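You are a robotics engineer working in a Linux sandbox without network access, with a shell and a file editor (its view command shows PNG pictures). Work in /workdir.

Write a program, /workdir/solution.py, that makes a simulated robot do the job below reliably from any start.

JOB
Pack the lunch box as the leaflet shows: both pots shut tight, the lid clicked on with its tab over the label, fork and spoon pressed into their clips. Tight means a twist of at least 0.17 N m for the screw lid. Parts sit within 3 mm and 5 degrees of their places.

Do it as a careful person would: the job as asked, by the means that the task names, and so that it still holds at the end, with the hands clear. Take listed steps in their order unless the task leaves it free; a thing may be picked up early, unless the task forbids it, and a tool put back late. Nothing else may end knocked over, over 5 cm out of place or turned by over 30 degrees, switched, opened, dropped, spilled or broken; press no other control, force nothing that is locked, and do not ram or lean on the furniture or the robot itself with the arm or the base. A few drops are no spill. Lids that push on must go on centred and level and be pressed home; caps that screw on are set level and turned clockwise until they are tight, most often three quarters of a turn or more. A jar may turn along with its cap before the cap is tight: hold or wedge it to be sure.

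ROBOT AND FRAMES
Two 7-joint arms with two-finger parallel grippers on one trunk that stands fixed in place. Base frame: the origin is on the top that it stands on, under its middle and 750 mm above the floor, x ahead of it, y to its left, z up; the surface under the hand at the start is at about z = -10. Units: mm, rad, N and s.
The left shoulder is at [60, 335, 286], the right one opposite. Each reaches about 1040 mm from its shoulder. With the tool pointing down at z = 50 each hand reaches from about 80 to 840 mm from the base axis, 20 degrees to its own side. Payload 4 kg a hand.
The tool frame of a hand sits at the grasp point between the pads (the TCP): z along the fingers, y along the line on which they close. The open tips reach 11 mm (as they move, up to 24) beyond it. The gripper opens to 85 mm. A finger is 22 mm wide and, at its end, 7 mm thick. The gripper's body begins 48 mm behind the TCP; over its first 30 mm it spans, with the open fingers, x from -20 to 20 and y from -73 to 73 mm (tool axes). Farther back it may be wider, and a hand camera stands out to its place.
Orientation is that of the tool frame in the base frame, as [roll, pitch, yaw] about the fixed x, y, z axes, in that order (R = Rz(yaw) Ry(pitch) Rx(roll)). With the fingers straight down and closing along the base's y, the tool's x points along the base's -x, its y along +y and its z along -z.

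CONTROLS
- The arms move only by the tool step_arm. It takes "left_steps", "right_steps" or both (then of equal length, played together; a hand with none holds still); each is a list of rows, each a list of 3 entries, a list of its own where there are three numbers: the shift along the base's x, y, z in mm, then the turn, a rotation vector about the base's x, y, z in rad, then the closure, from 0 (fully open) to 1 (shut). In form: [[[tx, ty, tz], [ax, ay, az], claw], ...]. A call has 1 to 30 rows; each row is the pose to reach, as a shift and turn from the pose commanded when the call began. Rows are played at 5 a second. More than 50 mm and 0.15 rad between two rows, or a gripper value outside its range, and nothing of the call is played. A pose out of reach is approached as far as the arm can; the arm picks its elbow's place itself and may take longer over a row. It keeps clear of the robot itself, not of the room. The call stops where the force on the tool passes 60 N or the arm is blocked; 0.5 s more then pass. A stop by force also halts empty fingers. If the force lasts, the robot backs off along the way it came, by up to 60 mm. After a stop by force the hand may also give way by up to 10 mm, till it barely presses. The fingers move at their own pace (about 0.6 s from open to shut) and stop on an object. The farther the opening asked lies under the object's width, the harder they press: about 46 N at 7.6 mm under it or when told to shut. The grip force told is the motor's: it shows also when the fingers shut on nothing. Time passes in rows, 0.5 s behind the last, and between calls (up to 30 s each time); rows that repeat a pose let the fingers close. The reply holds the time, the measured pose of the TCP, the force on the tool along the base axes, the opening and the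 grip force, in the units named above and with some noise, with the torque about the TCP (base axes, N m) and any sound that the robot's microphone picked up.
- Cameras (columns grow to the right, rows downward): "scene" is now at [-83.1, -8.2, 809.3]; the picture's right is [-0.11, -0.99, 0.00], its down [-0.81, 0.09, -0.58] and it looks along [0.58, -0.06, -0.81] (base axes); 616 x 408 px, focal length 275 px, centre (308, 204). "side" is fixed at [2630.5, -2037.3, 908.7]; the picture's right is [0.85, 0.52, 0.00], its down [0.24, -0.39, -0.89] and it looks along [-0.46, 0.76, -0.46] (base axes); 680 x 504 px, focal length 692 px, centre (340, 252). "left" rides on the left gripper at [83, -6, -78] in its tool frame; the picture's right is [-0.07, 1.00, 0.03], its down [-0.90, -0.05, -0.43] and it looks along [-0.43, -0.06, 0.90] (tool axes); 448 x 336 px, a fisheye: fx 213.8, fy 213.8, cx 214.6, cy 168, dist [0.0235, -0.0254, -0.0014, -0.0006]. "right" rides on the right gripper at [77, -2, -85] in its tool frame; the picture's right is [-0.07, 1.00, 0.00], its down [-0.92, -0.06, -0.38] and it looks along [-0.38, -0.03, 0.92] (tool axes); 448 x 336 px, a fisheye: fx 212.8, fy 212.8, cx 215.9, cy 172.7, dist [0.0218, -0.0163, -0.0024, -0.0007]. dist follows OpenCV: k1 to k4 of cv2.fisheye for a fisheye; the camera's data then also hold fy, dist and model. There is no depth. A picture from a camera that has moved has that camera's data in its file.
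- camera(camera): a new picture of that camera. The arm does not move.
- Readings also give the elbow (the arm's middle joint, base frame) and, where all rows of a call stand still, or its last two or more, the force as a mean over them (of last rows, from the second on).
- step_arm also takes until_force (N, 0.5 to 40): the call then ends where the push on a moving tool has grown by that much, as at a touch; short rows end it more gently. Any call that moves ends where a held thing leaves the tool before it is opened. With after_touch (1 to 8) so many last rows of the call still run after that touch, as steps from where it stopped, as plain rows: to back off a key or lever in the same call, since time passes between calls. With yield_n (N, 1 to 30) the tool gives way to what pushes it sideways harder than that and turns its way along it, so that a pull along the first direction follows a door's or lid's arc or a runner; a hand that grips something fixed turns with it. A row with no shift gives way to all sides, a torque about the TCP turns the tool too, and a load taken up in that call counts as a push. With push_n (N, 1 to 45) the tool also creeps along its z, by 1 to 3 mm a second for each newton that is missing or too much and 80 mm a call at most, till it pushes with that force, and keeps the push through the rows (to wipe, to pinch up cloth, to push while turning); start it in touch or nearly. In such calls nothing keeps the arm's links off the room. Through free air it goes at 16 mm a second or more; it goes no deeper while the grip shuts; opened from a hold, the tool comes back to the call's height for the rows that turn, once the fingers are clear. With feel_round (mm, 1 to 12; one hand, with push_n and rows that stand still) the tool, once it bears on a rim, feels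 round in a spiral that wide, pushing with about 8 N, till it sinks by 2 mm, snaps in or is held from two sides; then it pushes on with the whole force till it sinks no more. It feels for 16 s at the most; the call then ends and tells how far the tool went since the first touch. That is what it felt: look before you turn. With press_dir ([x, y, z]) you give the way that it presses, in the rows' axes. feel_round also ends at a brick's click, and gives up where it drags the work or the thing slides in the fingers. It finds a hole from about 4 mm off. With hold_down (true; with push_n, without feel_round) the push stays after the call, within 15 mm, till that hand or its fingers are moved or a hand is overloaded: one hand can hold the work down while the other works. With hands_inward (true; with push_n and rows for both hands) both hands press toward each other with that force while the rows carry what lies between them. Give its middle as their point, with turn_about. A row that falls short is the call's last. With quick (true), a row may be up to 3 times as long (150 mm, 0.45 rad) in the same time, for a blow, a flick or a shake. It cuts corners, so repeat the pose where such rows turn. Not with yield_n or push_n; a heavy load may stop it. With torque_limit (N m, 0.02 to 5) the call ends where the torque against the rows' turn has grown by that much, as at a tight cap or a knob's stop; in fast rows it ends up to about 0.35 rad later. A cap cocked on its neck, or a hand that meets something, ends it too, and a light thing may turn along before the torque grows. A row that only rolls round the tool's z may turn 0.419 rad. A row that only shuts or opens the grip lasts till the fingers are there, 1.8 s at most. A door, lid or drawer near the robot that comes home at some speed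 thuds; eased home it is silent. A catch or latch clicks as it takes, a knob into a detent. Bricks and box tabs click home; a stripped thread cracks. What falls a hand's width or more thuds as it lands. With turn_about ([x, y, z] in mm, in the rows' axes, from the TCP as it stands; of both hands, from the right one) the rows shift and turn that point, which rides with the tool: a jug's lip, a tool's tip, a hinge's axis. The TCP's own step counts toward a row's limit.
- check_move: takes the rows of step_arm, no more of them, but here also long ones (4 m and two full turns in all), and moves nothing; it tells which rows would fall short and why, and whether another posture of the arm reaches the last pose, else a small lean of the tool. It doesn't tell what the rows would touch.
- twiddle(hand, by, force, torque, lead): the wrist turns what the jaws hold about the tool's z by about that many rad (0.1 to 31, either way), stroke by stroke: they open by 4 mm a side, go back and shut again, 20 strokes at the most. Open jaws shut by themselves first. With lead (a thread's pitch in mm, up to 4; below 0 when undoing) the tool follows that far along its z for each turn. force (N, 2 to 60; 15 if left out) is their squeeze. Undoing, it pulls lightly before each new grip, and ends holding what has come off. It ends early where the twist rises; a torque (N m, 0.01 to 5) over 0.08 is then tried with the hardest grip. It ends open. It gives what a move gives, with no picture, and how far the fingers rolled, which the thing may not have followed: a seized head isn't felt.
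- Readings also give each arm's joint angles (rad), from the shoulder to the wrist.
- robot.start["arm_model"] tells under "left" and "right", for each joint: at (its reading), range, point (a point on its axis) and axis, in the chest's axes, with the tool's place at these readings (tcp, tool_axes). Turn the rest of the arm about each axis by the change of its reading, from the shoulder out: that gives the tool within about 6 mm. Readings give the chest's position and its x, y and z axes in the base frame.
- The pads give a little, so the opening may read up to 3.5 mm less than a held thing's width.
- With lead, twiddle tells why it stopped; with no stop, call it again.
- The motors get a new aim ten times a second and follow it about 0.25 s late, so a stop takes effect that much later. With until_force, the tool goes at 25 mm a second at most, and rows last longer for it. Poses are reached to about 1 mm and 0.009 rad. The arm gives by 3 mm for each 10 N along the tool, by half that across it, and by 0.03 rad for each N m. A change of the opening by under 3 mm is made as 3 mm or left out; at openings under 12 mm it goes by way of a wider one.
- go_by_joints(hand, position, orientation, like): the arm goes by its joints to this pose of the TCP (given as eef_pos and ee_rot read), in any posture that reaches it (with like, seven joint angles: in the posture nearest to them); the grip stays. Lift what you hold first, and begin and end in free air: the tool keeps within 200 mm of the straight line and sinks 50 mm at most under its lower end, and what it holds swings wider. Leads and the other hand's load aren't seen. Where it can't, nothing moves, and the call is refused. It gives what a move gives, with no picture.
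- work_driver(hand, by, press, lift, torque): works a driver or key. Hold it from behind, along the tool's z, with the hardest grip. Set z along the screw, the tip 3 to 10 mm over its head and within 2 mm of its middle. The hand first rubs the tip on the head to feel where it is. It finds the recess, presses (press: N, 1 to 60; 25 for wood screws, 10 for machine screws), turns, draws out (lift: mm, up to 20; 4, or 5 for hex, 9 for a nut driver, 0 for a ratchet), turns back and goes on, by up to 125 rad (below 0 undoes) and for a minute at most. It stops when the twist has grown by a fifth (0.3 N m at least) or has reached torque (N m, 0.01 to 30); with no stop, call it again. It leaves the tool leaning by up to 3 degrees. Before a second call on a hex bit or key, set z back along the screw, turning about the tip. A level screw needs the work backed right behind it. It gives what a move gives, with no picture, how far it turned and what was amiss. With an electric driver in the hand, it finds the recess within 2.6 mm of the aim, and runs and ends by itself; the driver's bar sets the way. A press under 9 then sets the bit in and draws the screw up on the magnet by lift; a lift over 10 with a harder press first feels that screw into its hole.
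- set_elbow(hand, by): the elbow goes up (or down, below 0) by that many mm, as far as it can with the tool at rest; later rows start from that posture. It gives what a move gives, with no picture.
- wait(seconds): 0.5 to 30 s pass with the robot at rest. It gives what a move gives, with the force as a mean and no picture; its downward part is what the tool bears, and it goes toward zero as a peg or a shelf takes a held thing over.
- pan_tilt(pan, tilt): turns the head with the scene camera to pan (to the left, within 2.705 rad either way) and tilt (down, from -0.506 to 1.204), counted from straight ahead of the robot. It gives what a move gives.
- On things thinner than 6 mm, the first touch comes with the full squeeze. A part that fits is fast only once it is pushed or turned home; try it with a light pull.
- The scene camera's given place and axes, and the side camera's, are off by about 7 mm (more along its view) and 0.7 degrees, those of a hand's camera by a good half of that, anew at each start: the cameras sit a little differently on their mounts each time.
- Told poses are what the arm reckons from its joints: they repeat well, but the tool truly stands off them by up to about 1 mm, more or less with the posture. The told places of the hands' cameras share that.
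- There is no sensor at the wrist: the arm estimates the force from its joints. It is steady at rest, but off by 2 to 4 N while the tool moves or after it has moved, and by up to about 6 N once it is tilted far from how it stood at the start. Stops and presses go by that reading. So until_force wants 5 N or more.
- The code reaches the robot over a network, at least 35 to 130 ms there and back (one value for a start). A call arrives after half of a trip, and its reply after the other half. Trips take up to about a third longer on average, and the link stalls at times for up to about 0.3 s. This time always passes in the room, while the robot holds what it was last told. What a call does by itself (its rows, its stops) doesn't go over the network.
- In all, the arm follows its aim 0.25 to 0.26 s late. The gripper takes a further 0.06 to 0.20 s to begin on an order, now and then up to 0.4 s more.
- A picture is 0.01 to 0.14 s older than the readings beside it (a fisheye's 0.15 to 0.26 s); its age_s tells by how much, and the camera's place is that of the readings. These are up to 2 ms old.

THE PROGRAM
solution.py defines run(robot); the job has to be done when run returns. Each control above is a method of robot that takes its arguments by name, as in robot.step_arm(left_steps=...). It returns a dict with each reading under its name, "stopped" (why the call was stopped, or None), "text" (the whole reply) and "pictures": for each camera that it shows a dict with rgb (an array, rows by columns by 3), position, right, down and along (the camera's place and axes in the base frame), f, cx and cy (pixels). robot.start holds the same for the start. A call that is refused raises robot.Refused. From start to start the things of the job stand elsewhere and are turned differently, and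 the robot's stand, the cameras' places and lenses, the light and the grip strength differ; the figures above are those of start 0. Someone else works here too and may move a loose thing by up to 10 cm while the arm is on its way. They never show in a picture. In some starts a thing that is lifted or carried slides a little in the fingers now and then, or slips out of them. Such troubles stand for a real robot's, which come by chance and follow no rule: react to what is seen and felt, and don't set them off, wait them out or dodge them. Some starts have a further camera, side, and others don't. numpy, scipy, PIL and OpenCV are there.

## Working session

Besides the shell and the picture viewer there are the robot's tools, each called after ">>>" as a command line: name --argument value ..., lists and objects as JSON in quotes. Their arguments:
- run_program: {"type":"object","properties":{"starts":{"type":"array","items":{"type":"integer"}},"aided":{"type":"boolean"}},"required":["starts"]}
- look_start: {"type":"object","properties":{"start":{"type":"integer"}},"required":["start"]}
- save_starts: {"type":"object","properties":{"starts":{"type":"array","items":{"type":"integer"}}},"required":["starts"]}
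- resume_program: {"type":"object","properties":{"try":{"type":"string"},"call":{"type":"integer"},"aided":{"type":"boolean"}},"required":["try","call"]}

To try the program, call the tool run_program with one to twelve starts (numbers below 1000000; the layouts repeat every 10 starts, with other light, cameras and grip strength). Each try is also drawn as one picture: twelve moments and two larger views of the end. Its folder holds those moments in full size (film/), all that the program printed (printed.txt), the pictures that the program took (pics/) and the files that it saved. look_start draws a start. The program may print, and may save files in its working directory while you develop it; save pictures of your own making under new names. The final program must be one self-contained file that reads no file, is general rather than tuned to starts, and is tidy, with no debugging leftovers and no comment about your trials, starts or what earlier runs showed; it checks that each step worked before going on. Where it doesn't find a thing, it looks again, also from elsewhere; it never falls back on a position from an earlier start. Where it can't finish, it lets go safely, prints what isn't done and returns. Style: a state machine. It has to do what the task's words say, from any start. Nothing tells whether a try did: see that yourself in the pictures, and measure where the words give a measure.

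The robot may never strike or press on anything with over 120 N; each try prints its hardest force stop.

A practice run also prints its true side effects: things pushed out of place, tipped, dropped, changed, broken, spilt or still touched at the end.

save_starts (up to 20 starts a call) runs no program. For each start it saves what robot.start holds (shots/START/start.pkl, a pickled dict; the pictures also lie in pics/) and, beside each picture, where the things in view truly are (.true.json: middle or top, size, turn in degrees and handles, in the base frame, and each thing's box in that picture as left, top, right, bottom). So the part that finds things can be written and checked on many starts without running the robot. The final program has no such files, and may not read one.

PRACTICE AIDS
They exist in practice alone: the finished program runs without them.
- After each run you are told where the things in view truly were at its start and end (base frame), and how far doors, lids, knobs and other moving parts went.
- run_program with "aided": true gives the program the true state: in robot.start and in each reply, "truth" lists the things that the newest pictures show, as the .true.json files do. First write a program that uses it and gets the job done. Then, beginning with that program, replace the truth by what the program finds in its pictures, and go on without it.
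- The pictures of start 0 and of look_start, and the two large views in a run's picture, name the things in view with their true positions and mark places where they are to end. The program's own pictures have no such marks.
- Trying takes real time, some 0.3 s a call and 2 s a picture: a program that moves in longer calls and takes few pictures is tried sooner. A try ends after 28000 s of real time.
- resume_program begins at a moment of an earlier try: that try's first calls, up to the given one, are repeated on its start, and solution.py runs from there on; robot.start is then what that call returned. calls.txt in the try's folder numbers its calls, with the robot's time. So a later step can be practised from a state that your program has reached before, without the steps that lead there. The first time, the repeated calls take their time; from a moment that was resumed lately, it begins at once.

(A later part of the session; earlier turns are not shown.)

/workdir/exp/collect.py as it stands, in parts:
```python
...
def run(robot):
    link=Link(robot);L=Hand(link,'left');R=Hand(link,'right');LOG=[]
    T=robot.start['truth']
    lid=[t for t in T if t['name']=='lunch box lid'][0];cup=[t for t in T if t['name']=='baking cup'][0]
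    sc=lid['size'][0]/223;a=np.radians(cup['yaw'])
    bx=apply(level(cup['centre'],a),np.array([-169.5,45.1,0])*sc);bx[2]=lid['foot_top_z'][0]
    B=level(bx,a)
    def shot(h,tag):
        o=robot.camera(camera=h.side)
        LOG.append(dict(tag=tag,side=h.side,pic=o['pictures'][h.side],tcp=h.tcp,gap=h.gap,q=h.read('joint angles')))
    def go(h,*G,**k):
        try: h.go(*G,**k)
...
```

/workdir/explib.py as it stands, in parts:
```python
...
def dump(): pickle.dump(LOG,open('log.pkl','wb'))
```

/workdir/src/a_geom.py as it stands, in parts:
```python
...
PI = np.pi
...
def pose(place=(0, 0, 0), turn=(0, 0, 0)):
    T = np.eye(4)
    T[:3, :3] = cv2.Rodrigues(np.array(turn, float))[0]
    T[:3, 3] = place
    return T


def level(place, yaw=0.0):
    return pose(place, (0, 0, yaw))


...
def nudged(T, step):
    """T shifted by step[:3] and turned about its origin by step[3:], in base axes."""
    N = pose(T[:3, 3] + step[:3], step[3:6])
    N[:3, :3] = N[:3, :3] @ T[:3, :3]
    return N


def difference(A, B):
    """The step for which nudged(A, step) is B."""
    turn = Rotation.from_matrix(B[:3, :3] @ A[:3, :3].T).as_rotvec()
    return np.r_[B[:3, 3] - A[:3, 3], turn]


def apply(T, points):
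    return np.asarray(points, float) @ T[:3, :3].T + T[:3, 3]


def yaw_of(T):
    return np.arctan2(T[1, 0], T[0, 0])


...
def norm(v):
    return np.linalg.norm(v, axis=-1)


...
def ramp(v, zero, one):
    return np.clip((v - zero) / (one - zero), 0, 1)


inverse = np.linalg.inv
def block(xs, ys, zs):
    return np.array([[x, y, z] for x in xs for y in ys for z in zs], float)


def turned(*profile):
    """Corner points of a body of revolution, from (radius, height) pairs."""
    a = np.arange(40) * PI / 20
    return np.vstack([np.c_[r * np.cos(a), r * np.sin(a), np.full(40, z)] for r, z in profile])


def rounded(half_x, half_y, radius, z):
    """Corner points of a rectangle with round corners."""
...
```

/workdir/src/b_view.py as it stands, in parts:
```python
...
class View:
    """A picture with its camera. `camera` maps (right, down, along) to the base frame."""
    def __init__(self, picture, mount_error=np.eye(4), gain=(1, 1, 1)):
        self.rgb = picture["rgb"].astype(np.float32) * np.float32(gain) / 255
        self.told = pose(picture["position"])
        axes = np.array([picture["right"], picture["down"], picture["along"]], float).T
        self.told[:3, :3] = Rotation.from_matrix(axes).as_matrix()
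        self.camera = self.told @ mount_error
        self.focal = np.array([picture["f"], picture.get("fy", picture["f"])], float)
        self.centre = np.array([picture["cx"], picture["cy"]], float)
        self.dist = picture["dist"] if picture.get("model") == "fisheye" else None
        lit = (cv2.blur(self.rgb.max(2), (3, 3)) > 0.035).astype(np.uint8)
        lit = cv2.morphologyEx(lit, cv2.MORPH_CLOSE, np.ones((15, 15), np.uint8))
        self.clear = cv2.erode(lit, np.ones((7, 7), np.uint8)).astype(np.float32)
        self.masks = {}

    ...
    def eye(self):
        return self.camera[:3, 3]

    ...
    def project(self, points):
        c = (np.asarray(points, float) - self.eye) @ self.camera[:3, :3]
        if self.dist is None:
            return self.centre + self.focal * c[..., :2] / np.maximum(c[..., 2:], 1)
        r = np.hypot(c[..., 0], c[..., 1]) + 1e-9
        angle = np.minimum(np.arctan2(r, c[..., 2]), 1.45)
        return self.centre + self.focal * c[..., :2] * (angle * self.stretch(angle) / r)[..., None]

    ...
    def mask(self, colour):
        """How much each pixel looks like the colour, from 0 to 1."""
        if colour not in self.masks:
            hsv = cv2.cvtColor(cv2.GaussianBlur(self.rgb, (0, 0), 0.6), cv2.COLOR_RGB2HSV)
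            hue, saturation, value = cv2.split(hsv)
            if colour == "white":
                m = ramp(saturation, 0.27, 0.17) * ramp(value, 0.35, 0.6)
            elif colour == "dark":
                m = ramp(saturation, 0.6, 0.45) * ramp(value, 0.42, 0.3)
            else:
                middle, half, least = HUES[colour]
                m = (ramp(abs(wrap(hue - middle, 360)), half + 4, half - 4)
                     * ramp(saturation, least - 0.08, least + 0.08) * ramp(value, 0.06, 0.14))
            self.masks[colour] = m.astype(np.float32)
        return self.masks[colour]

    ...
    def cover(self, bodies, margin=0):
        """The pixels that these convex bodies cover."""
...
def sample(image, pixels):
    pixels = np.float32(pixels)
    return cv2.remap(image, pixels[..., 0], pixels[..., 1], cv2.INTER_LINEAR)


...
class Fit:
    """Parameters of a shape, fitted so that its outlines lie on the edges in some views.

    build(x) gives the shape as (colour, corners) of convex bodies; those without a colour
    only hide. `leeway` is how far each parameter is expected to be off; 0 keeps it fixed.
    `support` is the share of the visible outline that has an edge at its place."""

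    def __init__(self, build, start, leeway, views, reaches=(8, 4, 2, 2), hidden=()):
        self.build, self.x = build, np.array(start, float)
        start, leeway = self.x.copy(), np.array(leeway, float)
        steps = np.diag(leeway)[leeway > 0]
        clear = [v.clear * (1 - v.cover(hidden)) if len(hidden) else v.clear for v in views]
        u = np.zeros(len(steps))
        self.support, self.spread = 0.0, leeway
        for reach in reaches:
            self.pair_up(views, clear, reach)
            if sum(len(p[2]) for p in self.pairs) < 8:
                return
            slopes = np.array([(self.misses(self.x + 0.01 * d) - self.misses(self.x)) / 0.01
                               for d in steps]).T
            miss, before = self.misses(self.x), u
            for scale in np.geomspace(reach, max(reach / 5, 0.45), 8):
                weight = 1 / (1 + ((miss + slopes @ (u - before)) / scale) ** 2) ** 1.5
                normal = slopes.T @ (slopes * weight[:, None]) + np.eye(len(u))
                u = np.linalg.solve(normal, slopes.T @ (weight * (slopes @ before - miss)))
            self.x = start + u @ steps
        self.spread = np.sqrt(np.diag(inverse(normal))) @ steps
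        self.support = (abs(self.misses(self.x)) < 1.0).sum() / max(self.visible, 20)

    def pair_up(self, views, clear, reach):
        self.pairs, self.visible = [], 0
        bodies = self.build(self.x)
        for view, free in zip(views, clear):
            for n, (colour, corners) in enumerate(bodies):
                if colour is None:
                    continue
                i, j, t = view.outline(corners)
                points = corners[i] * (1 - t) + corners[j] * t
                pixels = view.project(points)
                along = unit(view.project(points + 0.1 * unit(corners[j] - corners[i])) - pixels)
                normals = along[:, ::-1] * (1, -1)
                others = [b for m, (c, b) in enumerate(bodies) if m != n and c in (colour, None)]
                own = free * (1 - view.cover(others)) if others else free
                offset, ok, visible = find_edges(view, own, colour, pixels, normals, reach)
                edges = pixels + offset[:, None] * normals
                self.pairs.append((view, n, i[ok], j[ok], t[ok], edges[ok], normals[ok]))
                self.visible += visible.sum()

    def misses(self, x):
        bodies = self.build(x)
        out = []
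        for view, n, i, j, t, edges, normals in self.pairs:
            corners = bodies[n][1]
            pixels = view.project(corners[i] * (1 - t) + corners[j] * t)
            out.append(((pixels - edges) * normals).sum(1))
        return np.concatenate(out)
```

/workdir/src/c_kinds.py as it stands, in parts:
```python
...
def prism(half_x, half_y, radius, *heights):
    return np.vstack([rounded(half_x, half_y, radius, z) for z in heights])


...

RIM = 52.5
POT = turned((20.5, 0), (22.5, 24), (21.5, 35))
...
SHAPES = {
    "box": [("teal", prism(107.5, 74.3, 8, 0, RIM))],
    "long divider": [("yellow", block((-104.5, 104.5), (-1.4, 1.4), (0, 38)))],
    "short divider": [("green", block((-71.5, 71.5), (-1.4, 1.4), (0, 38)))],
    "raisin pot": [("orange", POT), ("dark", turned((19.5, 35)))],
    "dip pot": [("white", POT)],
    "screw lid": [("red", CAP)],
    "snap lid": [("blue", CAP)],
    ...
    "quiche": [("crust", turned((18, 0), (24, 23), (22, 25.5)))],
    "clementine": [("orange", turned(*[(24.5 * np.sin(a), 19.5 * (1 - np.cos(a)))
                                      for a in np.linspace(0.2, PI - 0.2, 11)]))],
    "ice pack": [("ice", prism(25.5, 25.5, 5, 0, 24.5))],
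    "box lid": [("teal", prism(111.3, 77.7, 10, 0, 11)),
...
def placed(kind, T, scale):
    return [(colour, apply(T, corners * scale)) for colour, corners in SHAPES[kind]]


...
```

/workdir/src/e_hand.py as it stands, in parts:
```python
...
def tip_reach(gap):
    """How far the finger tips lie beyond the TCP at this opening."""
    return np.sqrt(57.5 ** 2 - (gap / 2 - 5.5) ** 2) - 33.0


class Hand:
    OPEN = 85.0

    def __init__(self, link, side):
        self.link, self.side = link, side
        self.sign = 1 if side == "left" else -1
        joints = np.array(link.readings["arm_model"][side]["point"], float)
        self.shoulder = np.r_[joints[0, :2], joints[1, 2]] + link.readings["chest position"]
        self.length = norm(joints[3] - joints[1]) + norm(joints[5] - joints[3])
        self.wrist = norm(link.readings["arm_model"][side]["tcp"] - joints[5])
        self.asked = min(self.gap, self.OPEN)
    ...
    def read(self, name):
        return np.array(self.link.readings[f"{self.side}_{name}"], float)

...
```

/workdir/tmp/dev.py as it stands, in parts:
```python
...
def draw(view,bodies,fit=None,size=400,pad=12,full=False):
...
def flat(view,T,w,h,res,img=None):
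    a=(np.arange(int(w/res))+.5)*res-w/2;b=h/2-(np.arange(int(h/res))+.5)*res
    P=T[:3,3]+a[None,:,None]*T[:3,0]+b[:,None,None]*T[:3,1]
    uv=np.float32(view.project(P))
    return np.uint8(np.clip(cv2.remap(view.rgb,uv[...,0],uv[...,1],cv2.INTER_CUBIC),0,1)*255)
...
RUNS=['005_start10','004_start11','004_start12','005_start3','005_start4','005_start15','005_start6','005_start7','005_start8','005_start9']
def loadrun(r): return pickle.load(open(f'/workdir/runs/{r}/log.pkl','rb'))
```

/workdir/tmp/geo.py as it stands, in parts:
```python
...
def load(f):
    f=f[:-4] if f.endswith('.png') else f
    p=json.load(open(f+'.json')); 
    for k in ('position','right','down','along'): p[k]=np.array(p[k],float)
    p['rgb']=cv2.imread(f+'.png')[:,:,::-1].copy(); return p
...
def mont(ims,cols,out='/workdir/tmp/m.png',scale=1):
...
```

View /workdir/tmp/m.png

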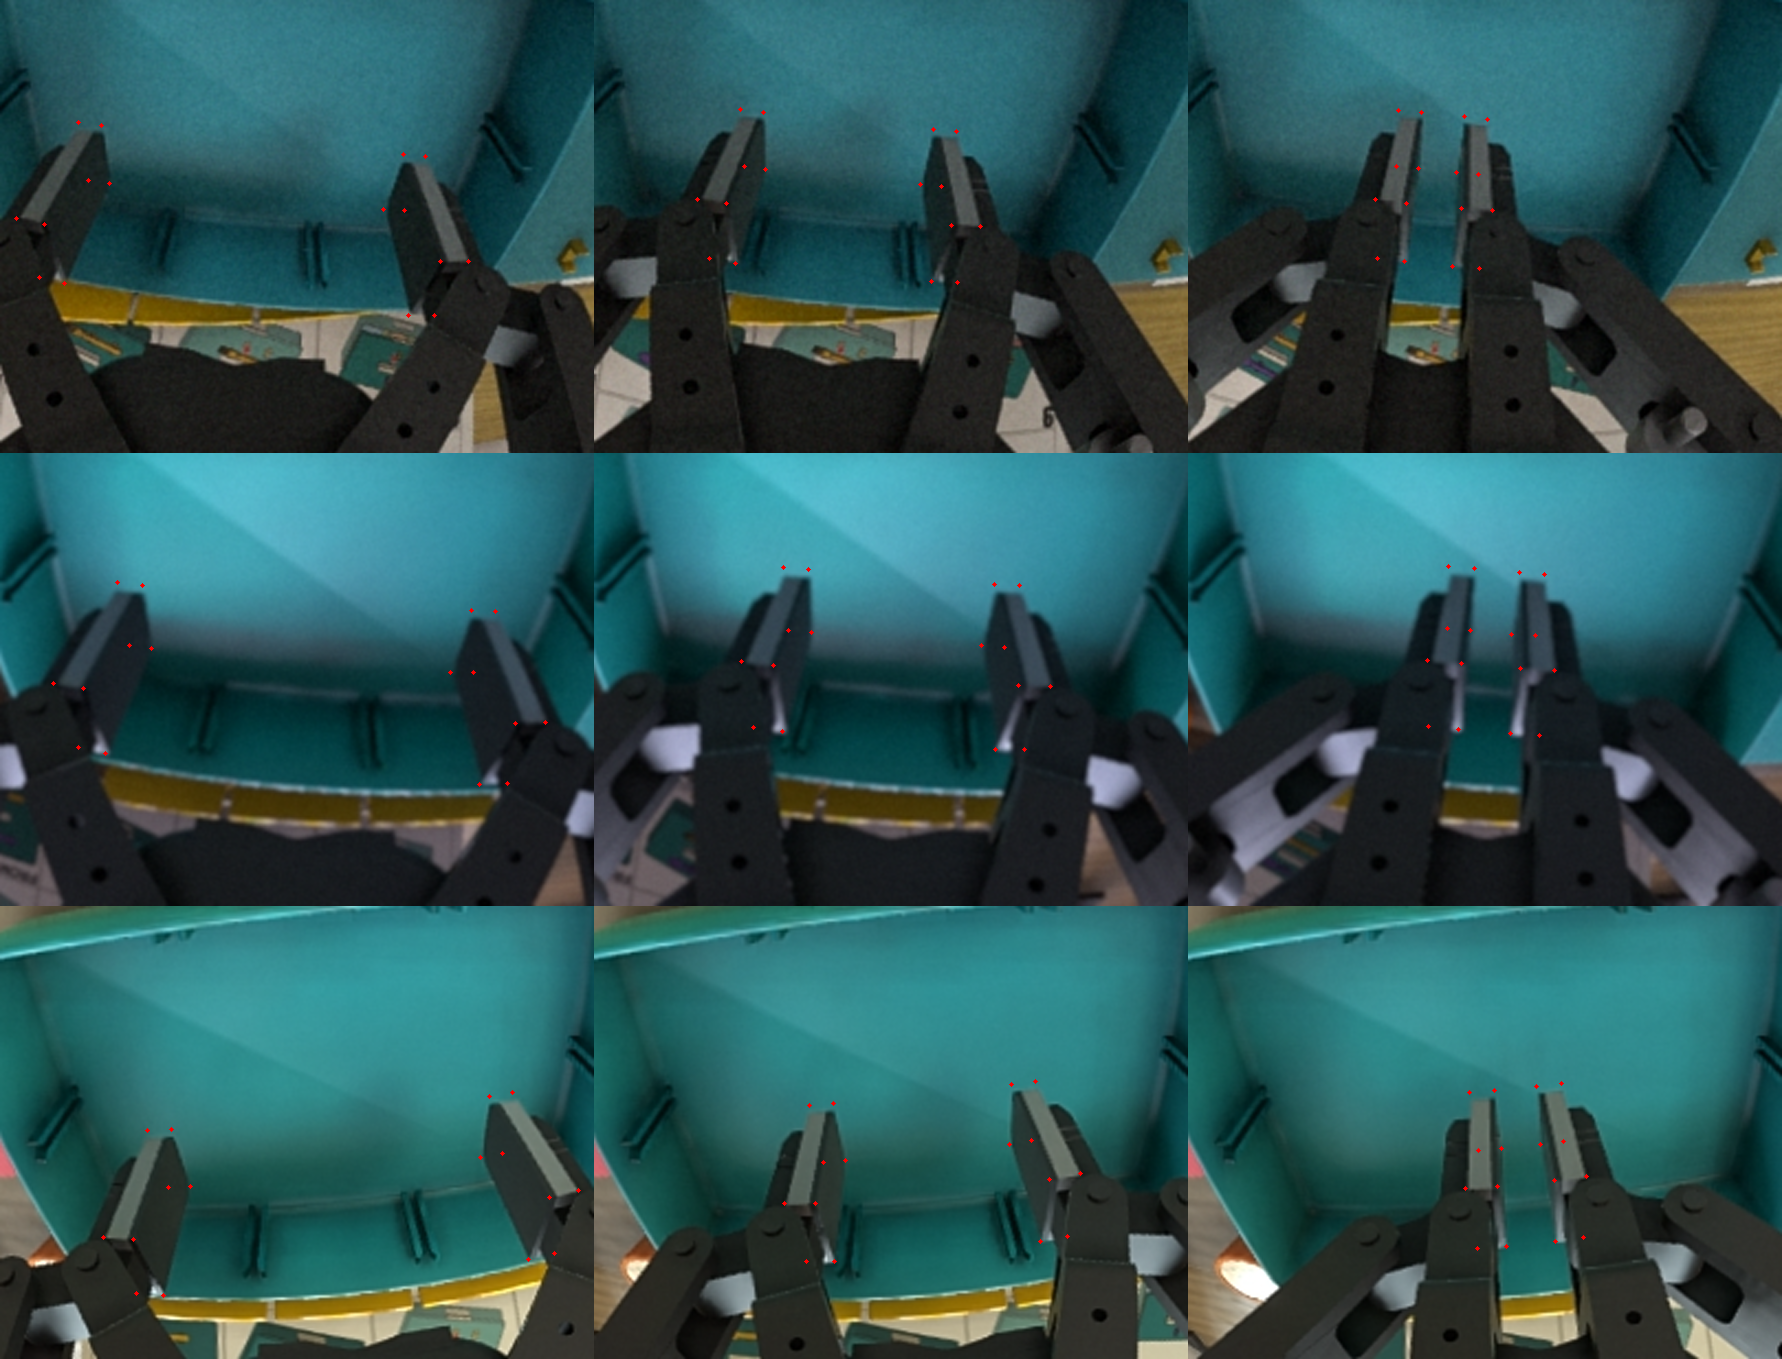

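```bash
cd /workdir/src; python3 - <<'EOF'
s=open('b_view.py').read()
s=s.replace('''            elif colour == "dark":''','''            elif colour == "not teal":
                m = 1 - self.mask("teal") * ramp(saturation * value, 0.06, 0.14)
            elif colour == "dark":''')
open('b_view.py','w').write(s)
EOF
cd ../tmp; cat > t4.py <<'EOF'
from dev import *
CAL=pickle.load(open('cal.pkl','rb'));ims=[]
def pads(T,g,x):
    t=tip_reach(g)+x[2];out=[]
    for s in(1,-1):
        r=rounded(11+x[5],18.75,x[3],0)
        pad=np.vstack([np.c_[r[:,0],np.full(20,x[0]+s*(g/2+x[1]+d)),r[:,1]+t-18.75] for d in(0,x[4])])
        out+=[('not teal',apply(T,pad)),(None,apply(T,block((-9,9),(s*(g/2+6),s*(g/2+16)),(t-8,t-50)))),(None,apply(T,block((-19,19),(s*(g/2-1),s*(g/2+16)),(t-35,t-60))))]
    return out
A=[]
for r in RUNS:
  D=loadrun(r);B=D['box'];sc=D['scale']
  for side in('left','right'):
    LL=[l for l in D['log'] if l['side']==side]
    o=[]
    for l in [l for l in LL if l['tag']=='finger']:
        v=View(l['pic'],CAL[r,side])
        f=Fit(lambda x:pads(l['tcp'],l['gap'],x),[0,0,0,5,7,0],[2,2,2,2 if l['gap']>40 else 0,1,0],[v],(4,2,2));o.append(f.x)
    A.append(o)
    def box(x): return [('teal',apply(level(x[:3],x[3]),np.vstack([rounded(x[4],x[5],8,z) for z in(0,-52*sc)])))]
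    f=Fit(box,[*B[:2,3],B[2,3]+52.5*sc,yaw_of(B),107.5*sc,74.3*sc],[5,5,5,.1,3,3],[View(l['pic'],CAL[r,side]) for l in LL[:8]])
    print(r,side,o[1][:5],'box',f.x[:2],round((f.x[2]-B[2,3])/sc,1),np.degrees(f.x[3]).round(2),f.x[4:]/sc,f.support.round(2))
A=np.array(A);print(np.median(A,0),A.std(0))
EOF
python3 t4.py
```

```text
005_start10 left [ 0.39 -0.06 -0.15  4.65  6.51] box [ 483.39 -129.4 ] 50.7 94.19 [107.25  74.4 ] 0.74
005_start10 right [ 0.59  0.09 -1.23  4.94  6.5 ] box [ 483.66 -130.72] 51.8 94.04 [107.27  74.48] 0.77
004_start11 left [0.68 0.16 0.08 4.52 6.44] box [432.07 -64.36] 50.7 126.01 [107.46  74.75] 0.68
004_start11 right [0.11 0.21 0.83 4.65 6.55] box [431.69 -63.74] 50.0 125.97 [107.9   74.57] 0.82
004_start12 left [ 0.09 -0.01  0.19  4.31  6.56] box [ 464.35 -112.95] 50.6 95.56 [107.11  74.48] 0.75
004_start12 right [ 0.37 -0.11  0.16  4.65  6.5 ] box [ 464.37 -113.03] 50.2 95.37 [107.33  74.42] 0.87
005_start3 left [0.31 0.12 1.37 4.37 6.61] box [470.12 -61.02] 48.9 92.52 [107.65  74.65] 0.76
005_start3 right [0.76 0.17 2.02 3.83 6.69] box [470.35 -60.63] 48.2 92.58 [107.89  75.08] 0.83
005_start4 left [-0.03 -0.11 -1.23  4.92  6.38] box [465.8  -84.93] 52.5 97.65 [107.37  74.78] 0.74
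005_start4 right [ 0.58 -0.02 -1.22  4.54  6.69] box [467.28 -84.87] 52.2 97.46 [108.29  75.06] 0.79
005_start15 left [ 0.43 -0.17  0.64  4.48  6.73] box [444.75   2.87] 50.6 97.77 [107.82  74.5 ] 0.74
005_start15 right [ 0.17  0.21 -0.27  4.94  6.58] box [444.7    2.16] 51.7 98.07 [107.86  74.77] 0.82
005_start6 left [-0.14 -0.05  1.37  3.78  6.68] box [434.25 -54.59] 48.2 127.04 [108.29  75.33] 0.75
005_start6 right [ 0.31 -0.03 -0.89  4.51  6.42] box [435.54 -54.13] 51.5 126.74 [107.4   74.38] 0.77
005_start7 left [-0.05  0.08  0.26  4.79  6.52] box [462.99 -32.17] 51.1 95.79 [107.44  74.57] 0.69
005_start7 right [ 0.4   0.01 -0.42  4.6   6.57] box [463.2  -31.86] 51.6 95.64 [106.91  75.08] 0.68
005_start8 left [ 0.31 -0.43 -0.63  4.9   6.4 ] box [449.47 -12.12] 51.7 97.93 [106.92  73.97] 0.62
005_start8 right [ 0.35 -0.16 -1.02  5.23  6.37] box [449.17 -11.69] 51.6 98.0 [107.29  74.35] 0.62
005_start9 left [ 0.79  0.09 -0.37  4.88  6.61] box [433.95 -52.95] 52.1 77.77 [107.47  74.3 ] 0.72
005_start9 right [ 0.06 -0.07  0.78  4.32  6.61] box [434.19 -54.01] 50.0 77.62 [107.64  74.52] 0.75
[[ 0.33  0.1   0.31  5.15  6.62  0.  ]
 [ 0.33 -0.02 -0.03  4.63  6.56  0.  ]
 [ 0.33  0.16  0.31  5.    6.43  0.  ]] [[0.26 0.21 0.9  0.27 0.14 0.  ]
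 [0.26 0.15 0.92 0.35 0.1  0.  ]
 [0.29 0.13 1.09 0.   0.16 0.  ]]
```

```bash
cd /workdir/src; python3 - <<'EOF'
s=open('b_view.py').read()
s=s.replace('''np.array([picture["cx"], picture["cy"]], float)''','''np.array([picture["cx"], picture["cy"]], float) - 0.5''')
s=s.replace('''        bodies = self.build(self.x)
        for view, free in zip(views, clear):
''','''        for view, free in zip(views, clear):
            bodies = self.build(self.x, view)
''')
s=s.replace('''        bodies = self.build(x)
        out = []
        for view, n, i, j, t, edges, normals in self.pairs:
            corners = bodies[n][1]
''','''        bodies = {view: self.build(x, view) for view in self.views}
        out = []
        for view, n, i, j, t, edges, normals in self.pairs:
            corners = bodies[view][n][1]
''')
s=s.replace("self.build, self.x = build, np.array(start, float)","self.build, self.views, self.x = build, views, np.array(start, float)")
s=s.replace("build(x) gives","build(x, view) gives")
open('b_view.py','w').write(s)
s=open('c_kinds.py').read()
s=s.replace("RIM = 52.5","RIM = 51.0").replace("107.5, 74.3","107.5, 74.5")
open('c_kinds.py','w').write(s)
EOF
cd ../tmp; cat > t5.py <<'EOF'
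from dev import *
CAL=pickle.load(open('cal.pkl','rb'));ims=[]
def pads(g,dy=0,dz=0):
    t=tip_reach(g)+dz;out=[]
    for s in(1,-1):
        r=rounded(11,18.75,4.8,0)
        pad=np.vstack([np.c_[r[:,0],np.full(20,dy+s*(g/2+d)),r[:,1]+t-18.75] for d in(0,6.6)])
        out+=[('not teal',pad),(None,block((-9,9),(s*(g/2+6),s*(g/2+16)),(t-8,t-50))),(None,block((-19,19),(s*(g/2-1),s*(g/2+16)),(t-35,t-60)))]
    return out
A=[];C2={}
mode=sys.argv[1]
for r in RUNS:
  D=loadrun(r);B=D['box'];sc=D['scale']
  for side in('left','right'):
    LL=[l for l in D['log'] if l['side']==side]
    V=[]
    for k in eval(sys.argv[2]):
        v=View(LL[k]['pic']);v.l=LL[k];V.append(v)
    def build(x,v):
        b=[('teal',apply(level(x[:3],x[3]),prism(107.5*x[4],74.5*x[4]+x[13],8,0,-RIM*x[4])))]
        if v.l['tag']=='finger': b=[(c,apply(v.l['tcp'],p)) for c,p in pads(v.l['gap'],x[11],x[12])]
        W=v.told@inverse(v.told@pose(x[5:8],x[8:11]))
        return [(c,apply(W,p)) for c,p in b]
    fr=[2,3] if mode=='free' else [0,0] if mode=='fix' else [2,0]
    f=Fit(build,[*B[:2,3],B[2,3]+RIM,yaw_of(B),1.01,0,0,0,0,0,0,0,0,0],[10,10,10,.1,.03,3,3,5,.006,.006,.006,*fr,.5],V,(12,6,3,2,2))
    x=f.x;C2[r,side]=pose(x[5:8],x[8:11])
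    d=difference(CAL[r,side],C2[r,side])
    A.append([*x[:2],(x[2]-B[2,3])/sc,np.degrees(x[3]),100*x[4]/sc,*x[11:14],*d[:3],*d[3:]*1000])
A=np.array(A);print('mean',A.mean(0)[2:]);print('sd  ',A.std(0)[2:]);print('L-R',(A[::2]-A[1::2]).std(0)[:5],f.spread[5:11]*[1,1,1,1000,1000,1000])
if mode=='fix':pickle.dump(C2,open('cal2.pkl','wb'))
EOF
python3 t5.py free "[0,1,2,3,4,5,6,7,10,11]";python3 t5.py y "[0,1,2,3,4,5,6,7,10,11]";python3 t5.py fix "[1,2,4,5,6,7,10]"; python3 t5.py fix "[0,1,2,3,4,5,6,7,10,11]"
```

```text
mean [ 50.92 100.32 100.16  -0.15  -0.1    0.11  -0.91   0.11  -0.28   2.83   0.9   -0.53]
sd   [ 0.97 14.31  0.32  0.34  0.98  0.23  0.77  0.8   1.    1.76  2.94  2.75]
L-R [0.64 0.57 0.8  0.22 0.37] [0.32 1.14 2.07 0.8  1.04 0.72]
mean [ 50.82 100.32 100.16  -0.15   0.     0.11  -0.92   0.06  -0.2    2.83   0.89  -0.53]
sd   [ 0.6  14.31  0.32  0.34  0.    0.23  0.77  0.63  0.67  1.76  2.94  2.75]
L-R [0.64 0.57 0.64 0.22 0.37] [0.24 0.16 0.2  0.8  1.04 0.72]
mean [ 50.78 100.33 100.26   0.     0.     0.05  -0.77   0.08  -0.3    2.99   0.33  -0.95]
sd   [ 0.62 14.3   0.29  0.    0.    0.24  0.62  0.69  0.69  1.97  2.71  2.6 ]
L-R [0.65 0.55 0.68 0.38 0.38] [0.23 0.21 0.25 1.06 1.28 0.93]
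mean [ 50.83 100.31 100.18   0.     0.     0.11  -0.72   0.06  -0.24   2.74   0.18  -0.81]
sd   [ 0.62 14.31  0.3   0.    0.    0.22  0.54  0.65  0.66  1.77  2.17  3.02]
L-R [0.64 0.58 0.65 0.23 0.33] [0.14 0.16 0.21 0.8  0.76 0.64]
```

```bash
cd /workdir/src; python3 - <<'EOF'
s=open('e_hand.py').read()
s=s.replace('''

class Hand:''','''

def gripper(gap):
    """The gripper as convex bodies in the tool frame; the two pads come first."""
    y, z = gap / 2, tip_reach(gap)
    finger = [prism(11, 18.75, 4.8, y, y + 6.6)[:, [0, 2, 1]] + (0, 0, z - 18.75),
              block((-7.5, 7.5), (y + 6, y + 14), (z - 46, z - 9)),
              np.vstack([block((-19.5, 19.5), (y + 1, y + 14), (z - 50, z - 38)),
                         block((-19.5, 19.5), (6, 20), (-83, -72))]),
              np.vstack([block((-14, 14), (y + 13, y + 31), (z - 57, z - 45)),
                         block((-14, 14), (25, 68), (-85,))])]
    palm = block((-38, 38), (-40, 40), (-140, -65))
    return [body * (1, side, 1) for body in finger for side in (1, -1)] + [palm]


class Hand:''')
open('e_hand.py','w').write(s)
EOF
cd ../tmp; cat >> dev.py <<'EOF'
def hview(l,M,gain=(1,1,1)):
    v=View(l['pic'],M,gain);v.tcp=l['tcp'];v.gap=l['gap']
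    v.clear*=1-v.cover([apply(l['tcp'],b) for b in gripper(l['gap'])],2);return v
NAME={'mini quiche':'quiche','lunch box lid':'box lid','lunch fork':'fork','lunch spoon':'spoon'}
def truepose(t,sc):
    k=NAME.get(t['name'],t['name'])
    T=level(t['centre'],np.radians(t['yaw']))
    V=np.vstack([c for _,c in SHAPES[k]]);mid=(V.min(0)+V.max(0))/2
    if k=='box lid': mid[1]=-4.3
    return k,T@pose(-mid*sc)
EOF
cat > t6.py <<'EOF'
from dev import *
import collections
CAL=pickle.load(open('cal2.pkl','rb'));ims=collections.defaultdict(list);E=collections.defaultdict(list);H=collections.defaultdict(list)
for r in RUNS:
  D=loadrun(r);B=D['box'];sc=D['scale']
  for side in('left','right'):
    LL=[l for l in D['log'] if l['side']==side][13:]
    TT=[t for t in D['truth'] if (apply(inverse(B),t['centre'])[0]>60)==(side=='left')]
    for l,t in zip(LL,TT):
        k,T=truepose(t,sc);v=hview(l,CAL[r,side])
        if k not in('fork','spoon'):T[2,3]=B[2,3]
        build=lambda x,v:placed(k,nudged(T,x),sc*(1+x[6]))
        f=Fit(build,np.zeros(7),[3,3,0,0,0,.05,.03 if t['size'][0]<60 else 0],[v],(4,2,2))
        if f.support>.3:
            E[k].append([*f.x[:2],np.degrees(f.x[5]),f.x[6]*100,f.support])
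            m=(v.cover([build(f.x,v)[0][1]],-1)*v.clear)>0
            if m.sum()>10:
                hsv=cv2.cvtColor(v.rgb,cv2.COLOR_RGB2HSV)[m];hsv[:,0]=(hsv[:,0]+60)%360-60
                H[k].append(np.percentile(hsv,[10,50,90],axis=0).T.ravel())
        if len(ims[k])<=RUNS.index(r): ims[k].append(draw(v,build(f.x,v),None,150,6))
for k in E: e=np.array(E[k]);print(f'{k:14s}',len(e),e.mean(0),e.std(0))
for k in H: e=np.array(H[k]);print(f'{k:14s}','h',e[:,0].min().round(),e[:,1].min().round(),e[:,1].max().round(),e[:,2].max().round(),'s',np.array([e[:,3].min(),e[:,4].min(),e[:,4].max(),e[:,5].max()]),'v',np.array([e[:,6].min(),e[:,7].min(),e[:,8].max()]))
mont(sum([ims[k] for k in ('dip pot','raisin pot','quiche','baking cup','clementine','ice pack','screw lid')],[]),10)
EOF
python3 t6.py
```

```text
short divider  20 [-0.32 -0.08 -0.05  0.    0.99] [0.63 0.82 0.35 0.   0.01]
dip pot        10 [-0.25 -0.04  0.05 -3.7   0.57] [1.15 0.72 0.13 1.18 0.16]
raisin pot     9 [-0.85  0.05 -0.07 -4.13  0.7 ] [0.54 0.46 0.21 0.49 0.12]
baking cup     20 [ 0.19  0.45 -0.13 -0.74  0.86] [0.51 0.47 0.25 1.86 0.18]
quiche         19 [-1.11 -0.12 -0.   -0.29  0.92] [0.76 0.53 0.15 0.53 0.09]
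clementine     10 [-1.77 -0.22 -0.04  4.15  0.72] [0.35 0.52 0.15 0.87 0.08]
ice pack       10 [ 0.67  0.37  0.3  -3.52  0.88] [0.56 0.52 0.14 0.34 0.12]
snap lid       10 [-0.8   0.35  0.09 -1.94  0.83] [0.53 0.45 0.16 0.54 0.1 ]
screw lid      10 [-0.63  0.25 -0.02 -0.91  0.78] [0.64 0.58 0.18 0.54 0.1 ]
long divider   10 [ 0.03  0.3  -0.23  0.    0.97] [0.55 0.48 0.31 0.   0.05]
box lid        10 [-0.37  0.12  0.08  0.    0.68] [0.55 0.9  0.36 0.   0.15]
fork           10 [-0.06  0.2  -0.04  0.    0.92] [0.64 1.14 0.36 0.   0.06]
spoon          10 [-0.13 -0.67 -0.06  0.    0.9 ] [0.73 0.82 0.32 0.   0.02]
short divider  h 65.0 71.0 87.0 90.0 s [0.43 0.49 0.68 0.74] v [0.39 0.63 1.  ]
dip pot        h 0.0 35.0 99.0 150.0 s [0.   0.02 0.26 0.3 ] v [0.39 0.71 1.  ]
raisin pot     h -52.0 -13.0 27.0 288.0 s [0.02 0.05 0.23 0.88] v [0.2  0.24 0.76]
baking cup     h -38.0 -34.0 0.0 4.0 s [0.44 0.51 0.65 0.8 ] v [0.29 0.46 0.9 ]
quiche         h 22.0 31.0 49.0 66.0 s [0.23 0.38 0.71 0.82] v [0.53 0.68 1.  ]
clementine     h 14.0 17.0 28.0 30.0 s [0.35 0.69 0.93 1.  ] v [0.4  0.62 1.  ]
ice pack       h 180.0 191.0 212.0 215.0 s [0.11 0.38 0.62 0.66] v [0.41 0.65 1.  ]
snap lid       h 206.0 208.0 222.0 223.0 s [0.39 0.52 0.68 0.74] v [0.53 0.55 0.97]
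screw lid      h -13.0 -11.0 8.0 9.0 s [0.39 0.57 0.77 0.8 ] v [0.58 0.6  0.89]
long divider   h 38.0 40.0 50.0 51.0 s [0.54 0.59 0.82 0.88] v [0.39 0.51 1.  ]
box lid        h 160.0 166.0 190.0 193.0 s [0.33 0.49 0.7  0.78] v [0.28 0.35 0.73]
fork           h 34.0 35.0 53.0 54.0 s [0.58 0.63 0.96 1.  ] v [0.71 0.75 1.  ]
spoon          h 262.0 264.0 281.0 287.0 s [0.37 0.44 0.57 0.59] v [0.41 0.44 0.83]
```

View /workdir/tmp/m.png

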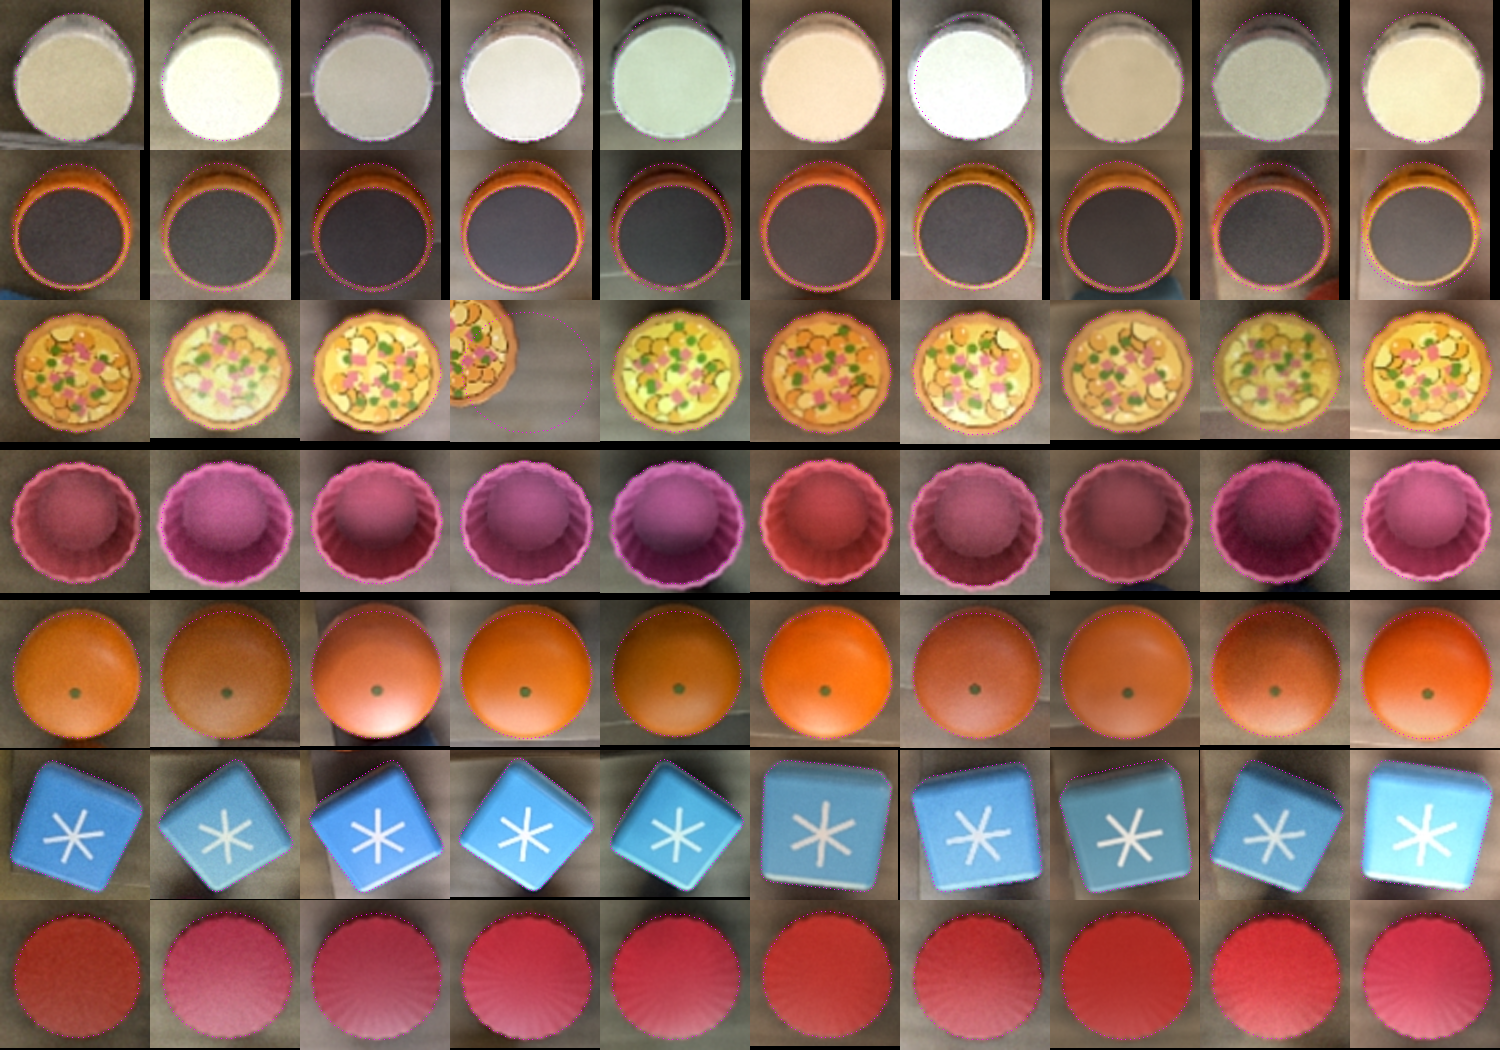

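```bash
cd /workdir/tmp; cat > t7.py <<'EOF'
from dev import *
import collections
CAL=pickle.load(open('cal2.pkl','rb'));E=collections.defaultdict(list);ims=[]
M={'baking cup':(lambda p:[('pink',turned((p[0],0),(p[1],p[2])))],[20,26.5,21]),
'quiche':(lambda p:[('crust',turned((p[0],0),(p[1],p[2]),(p[3],p[4])))],[18,24,22,23,25]),
'clementine':(lambda p:[('orange',turned(*[(p[0]*np.sin(a)**p[2],p[1]/2*(1-np.cos(a))) for a in np.linspace(.2,PI-.2,11)]))],[24.5,39,1]),
'ice pack':(lambda p:[('ice',np.vstack([prism(p[0],p[0],p[1],p[3],p[2]-p[3]),prism(p[0]-p[3],p[0]-p[3],p[1]-p[3],0,p[2])]))],[25.5,5,24.5,2]),
'snap lid':(lambda p:[('blue',turned((p[0],0),(p[1],p[2])))],[24,24,11]),
'screw lid':(lambda p:[('red',turned((p[0],0),(p[1],p[2])))],[24,24,11]),
'raisin pot':(lambda p:[('orange',turned((p[0],0),(p[1],24),(p[2],p[3])))],[20.5,22.5,21,35]),
'box lid':(lambda p:[('teal',np.vstack([prism(p[0],p[1],10,0,p[2]-1),rounded(p[0]-1,p[1]-1,9,p[2])])),('white',block((-p[3],p[3]),(-p[4],p[4]),(p[2]+1,p[5])))],[111.3,77.7,11.5,37.6,6.4,27.5]),
}
for r in RUNS:
  D=loadrun(r);B=D['box'];sc=D['scale']
  VV={s:[hview(l,CAL[r,s]) for l in D['log'] if l['side']==s and l['tag'] not in('high','leaf')] for s in('left','right')}
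  for t in D['truth']:
    k,T=truepose(t,sc);T[2,3]=B[2,3]
    if r==RUNS[9] and t['size'][0]<60 and len(ims)<10:
        v=max([v for v in VV['left'] if sample(v.clear,v.project(apply(T,block((-25,25),(-25,25),(0,35))))[None]).min()>.9],key=lambda v:norm((v.eye-T[:3,3])[:2])/v.eye[2]**2)
        ims.append(draw(v,placed(k,T,sc),None,290,5))
    if k not in M: continue
    g,p0=M[k];V=[v for v in VV['right' if k=='box lid' else 'left'] if norm(v.eye-T[:3,3])<280]
    f=Fit(lambda x,v:[(c,apply(nudged(T,np.r_[x[:2],0,0,0,x[2]]),b*sc)) for c,b in g(x[3:])],[0,0,0,*p0],[2,2,.02]+[1]*len(p0),V,(3,2,2))
    if f.support>.5:E[k].append([*f.x,f.support])
for k in E: print(k,np.median(E[k],0),np.std(E[k],0))
Q=[View(p) for p in pickle.load(open('Q3.pkl','rb'))]
o=np.array([192.6,-330,270]);u=np.array([-0.074,0.997,0]);v=np.array([0.503,0.037,-0.864]);n=np.array([0.861,0.064,0.504])
T=np.eye(4);T[:3,0]=u;T[:3,1]=-v;T[:3,2]=n;T[:3,3]=o+387*u+200*v
ims.append(flat(Q[3],T,29,29,.1))
ims.append(draw(Q[35],placed('dip pot',level((364,30,2)),1),None,290,5))
mont(ims,6)
EOF
python3 t7.py
```

```text
raisin pot [-0.69  0.28 -0.   19.61 22.16 20.4  34.59  0.67] [0.29 0.4  0.   0.24 0.18 0.2  0.6  0.1 ]
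baking cup [-0.2   0.39 -0.   19.46 26.64 20.91  0.75] [0.33 0.3  0.   1.49 0.12 0.41 0.09]
quiche [-0.45 -0.08 -0.   18.01 23.44 22.23 23.36 25.16  0.82] [0.67 0.4  0.   0.34 0.23 0.44 0.16 0.37 0.09]
clementine [-0.11  0.07  0.   24.98 37.24  0.23  0.8 ] [0.53 0.43 0.   0.26 0.78 0.03 0.08]
ice pack [-0.66  0.39  0.   25.21  5.49 24.38  3.6   0.84] [0.53 0.43 0.   0.18 0.26 1.07 0.63 0.08]
snap lid [-0.38  0.26 -0.   23.61 23.88 10.86  0.65] [0.4  0.37 0.   0.88 0.13 0.34 0.1 ]
screw lid [-0.21  0.15 -0.   23.88 24.01 10.66  0.74] [0.74 0.44 0.   0.77 0.13 0.41 0.09]
box lid [ -0.57  -0.41   0.   110.23  77.05  11.27  37.25   6.5   27.33   0.81] [0.49 0.43 0.   0.48 0.41 0.58 0.31 0.29 0.62 0.06]
```

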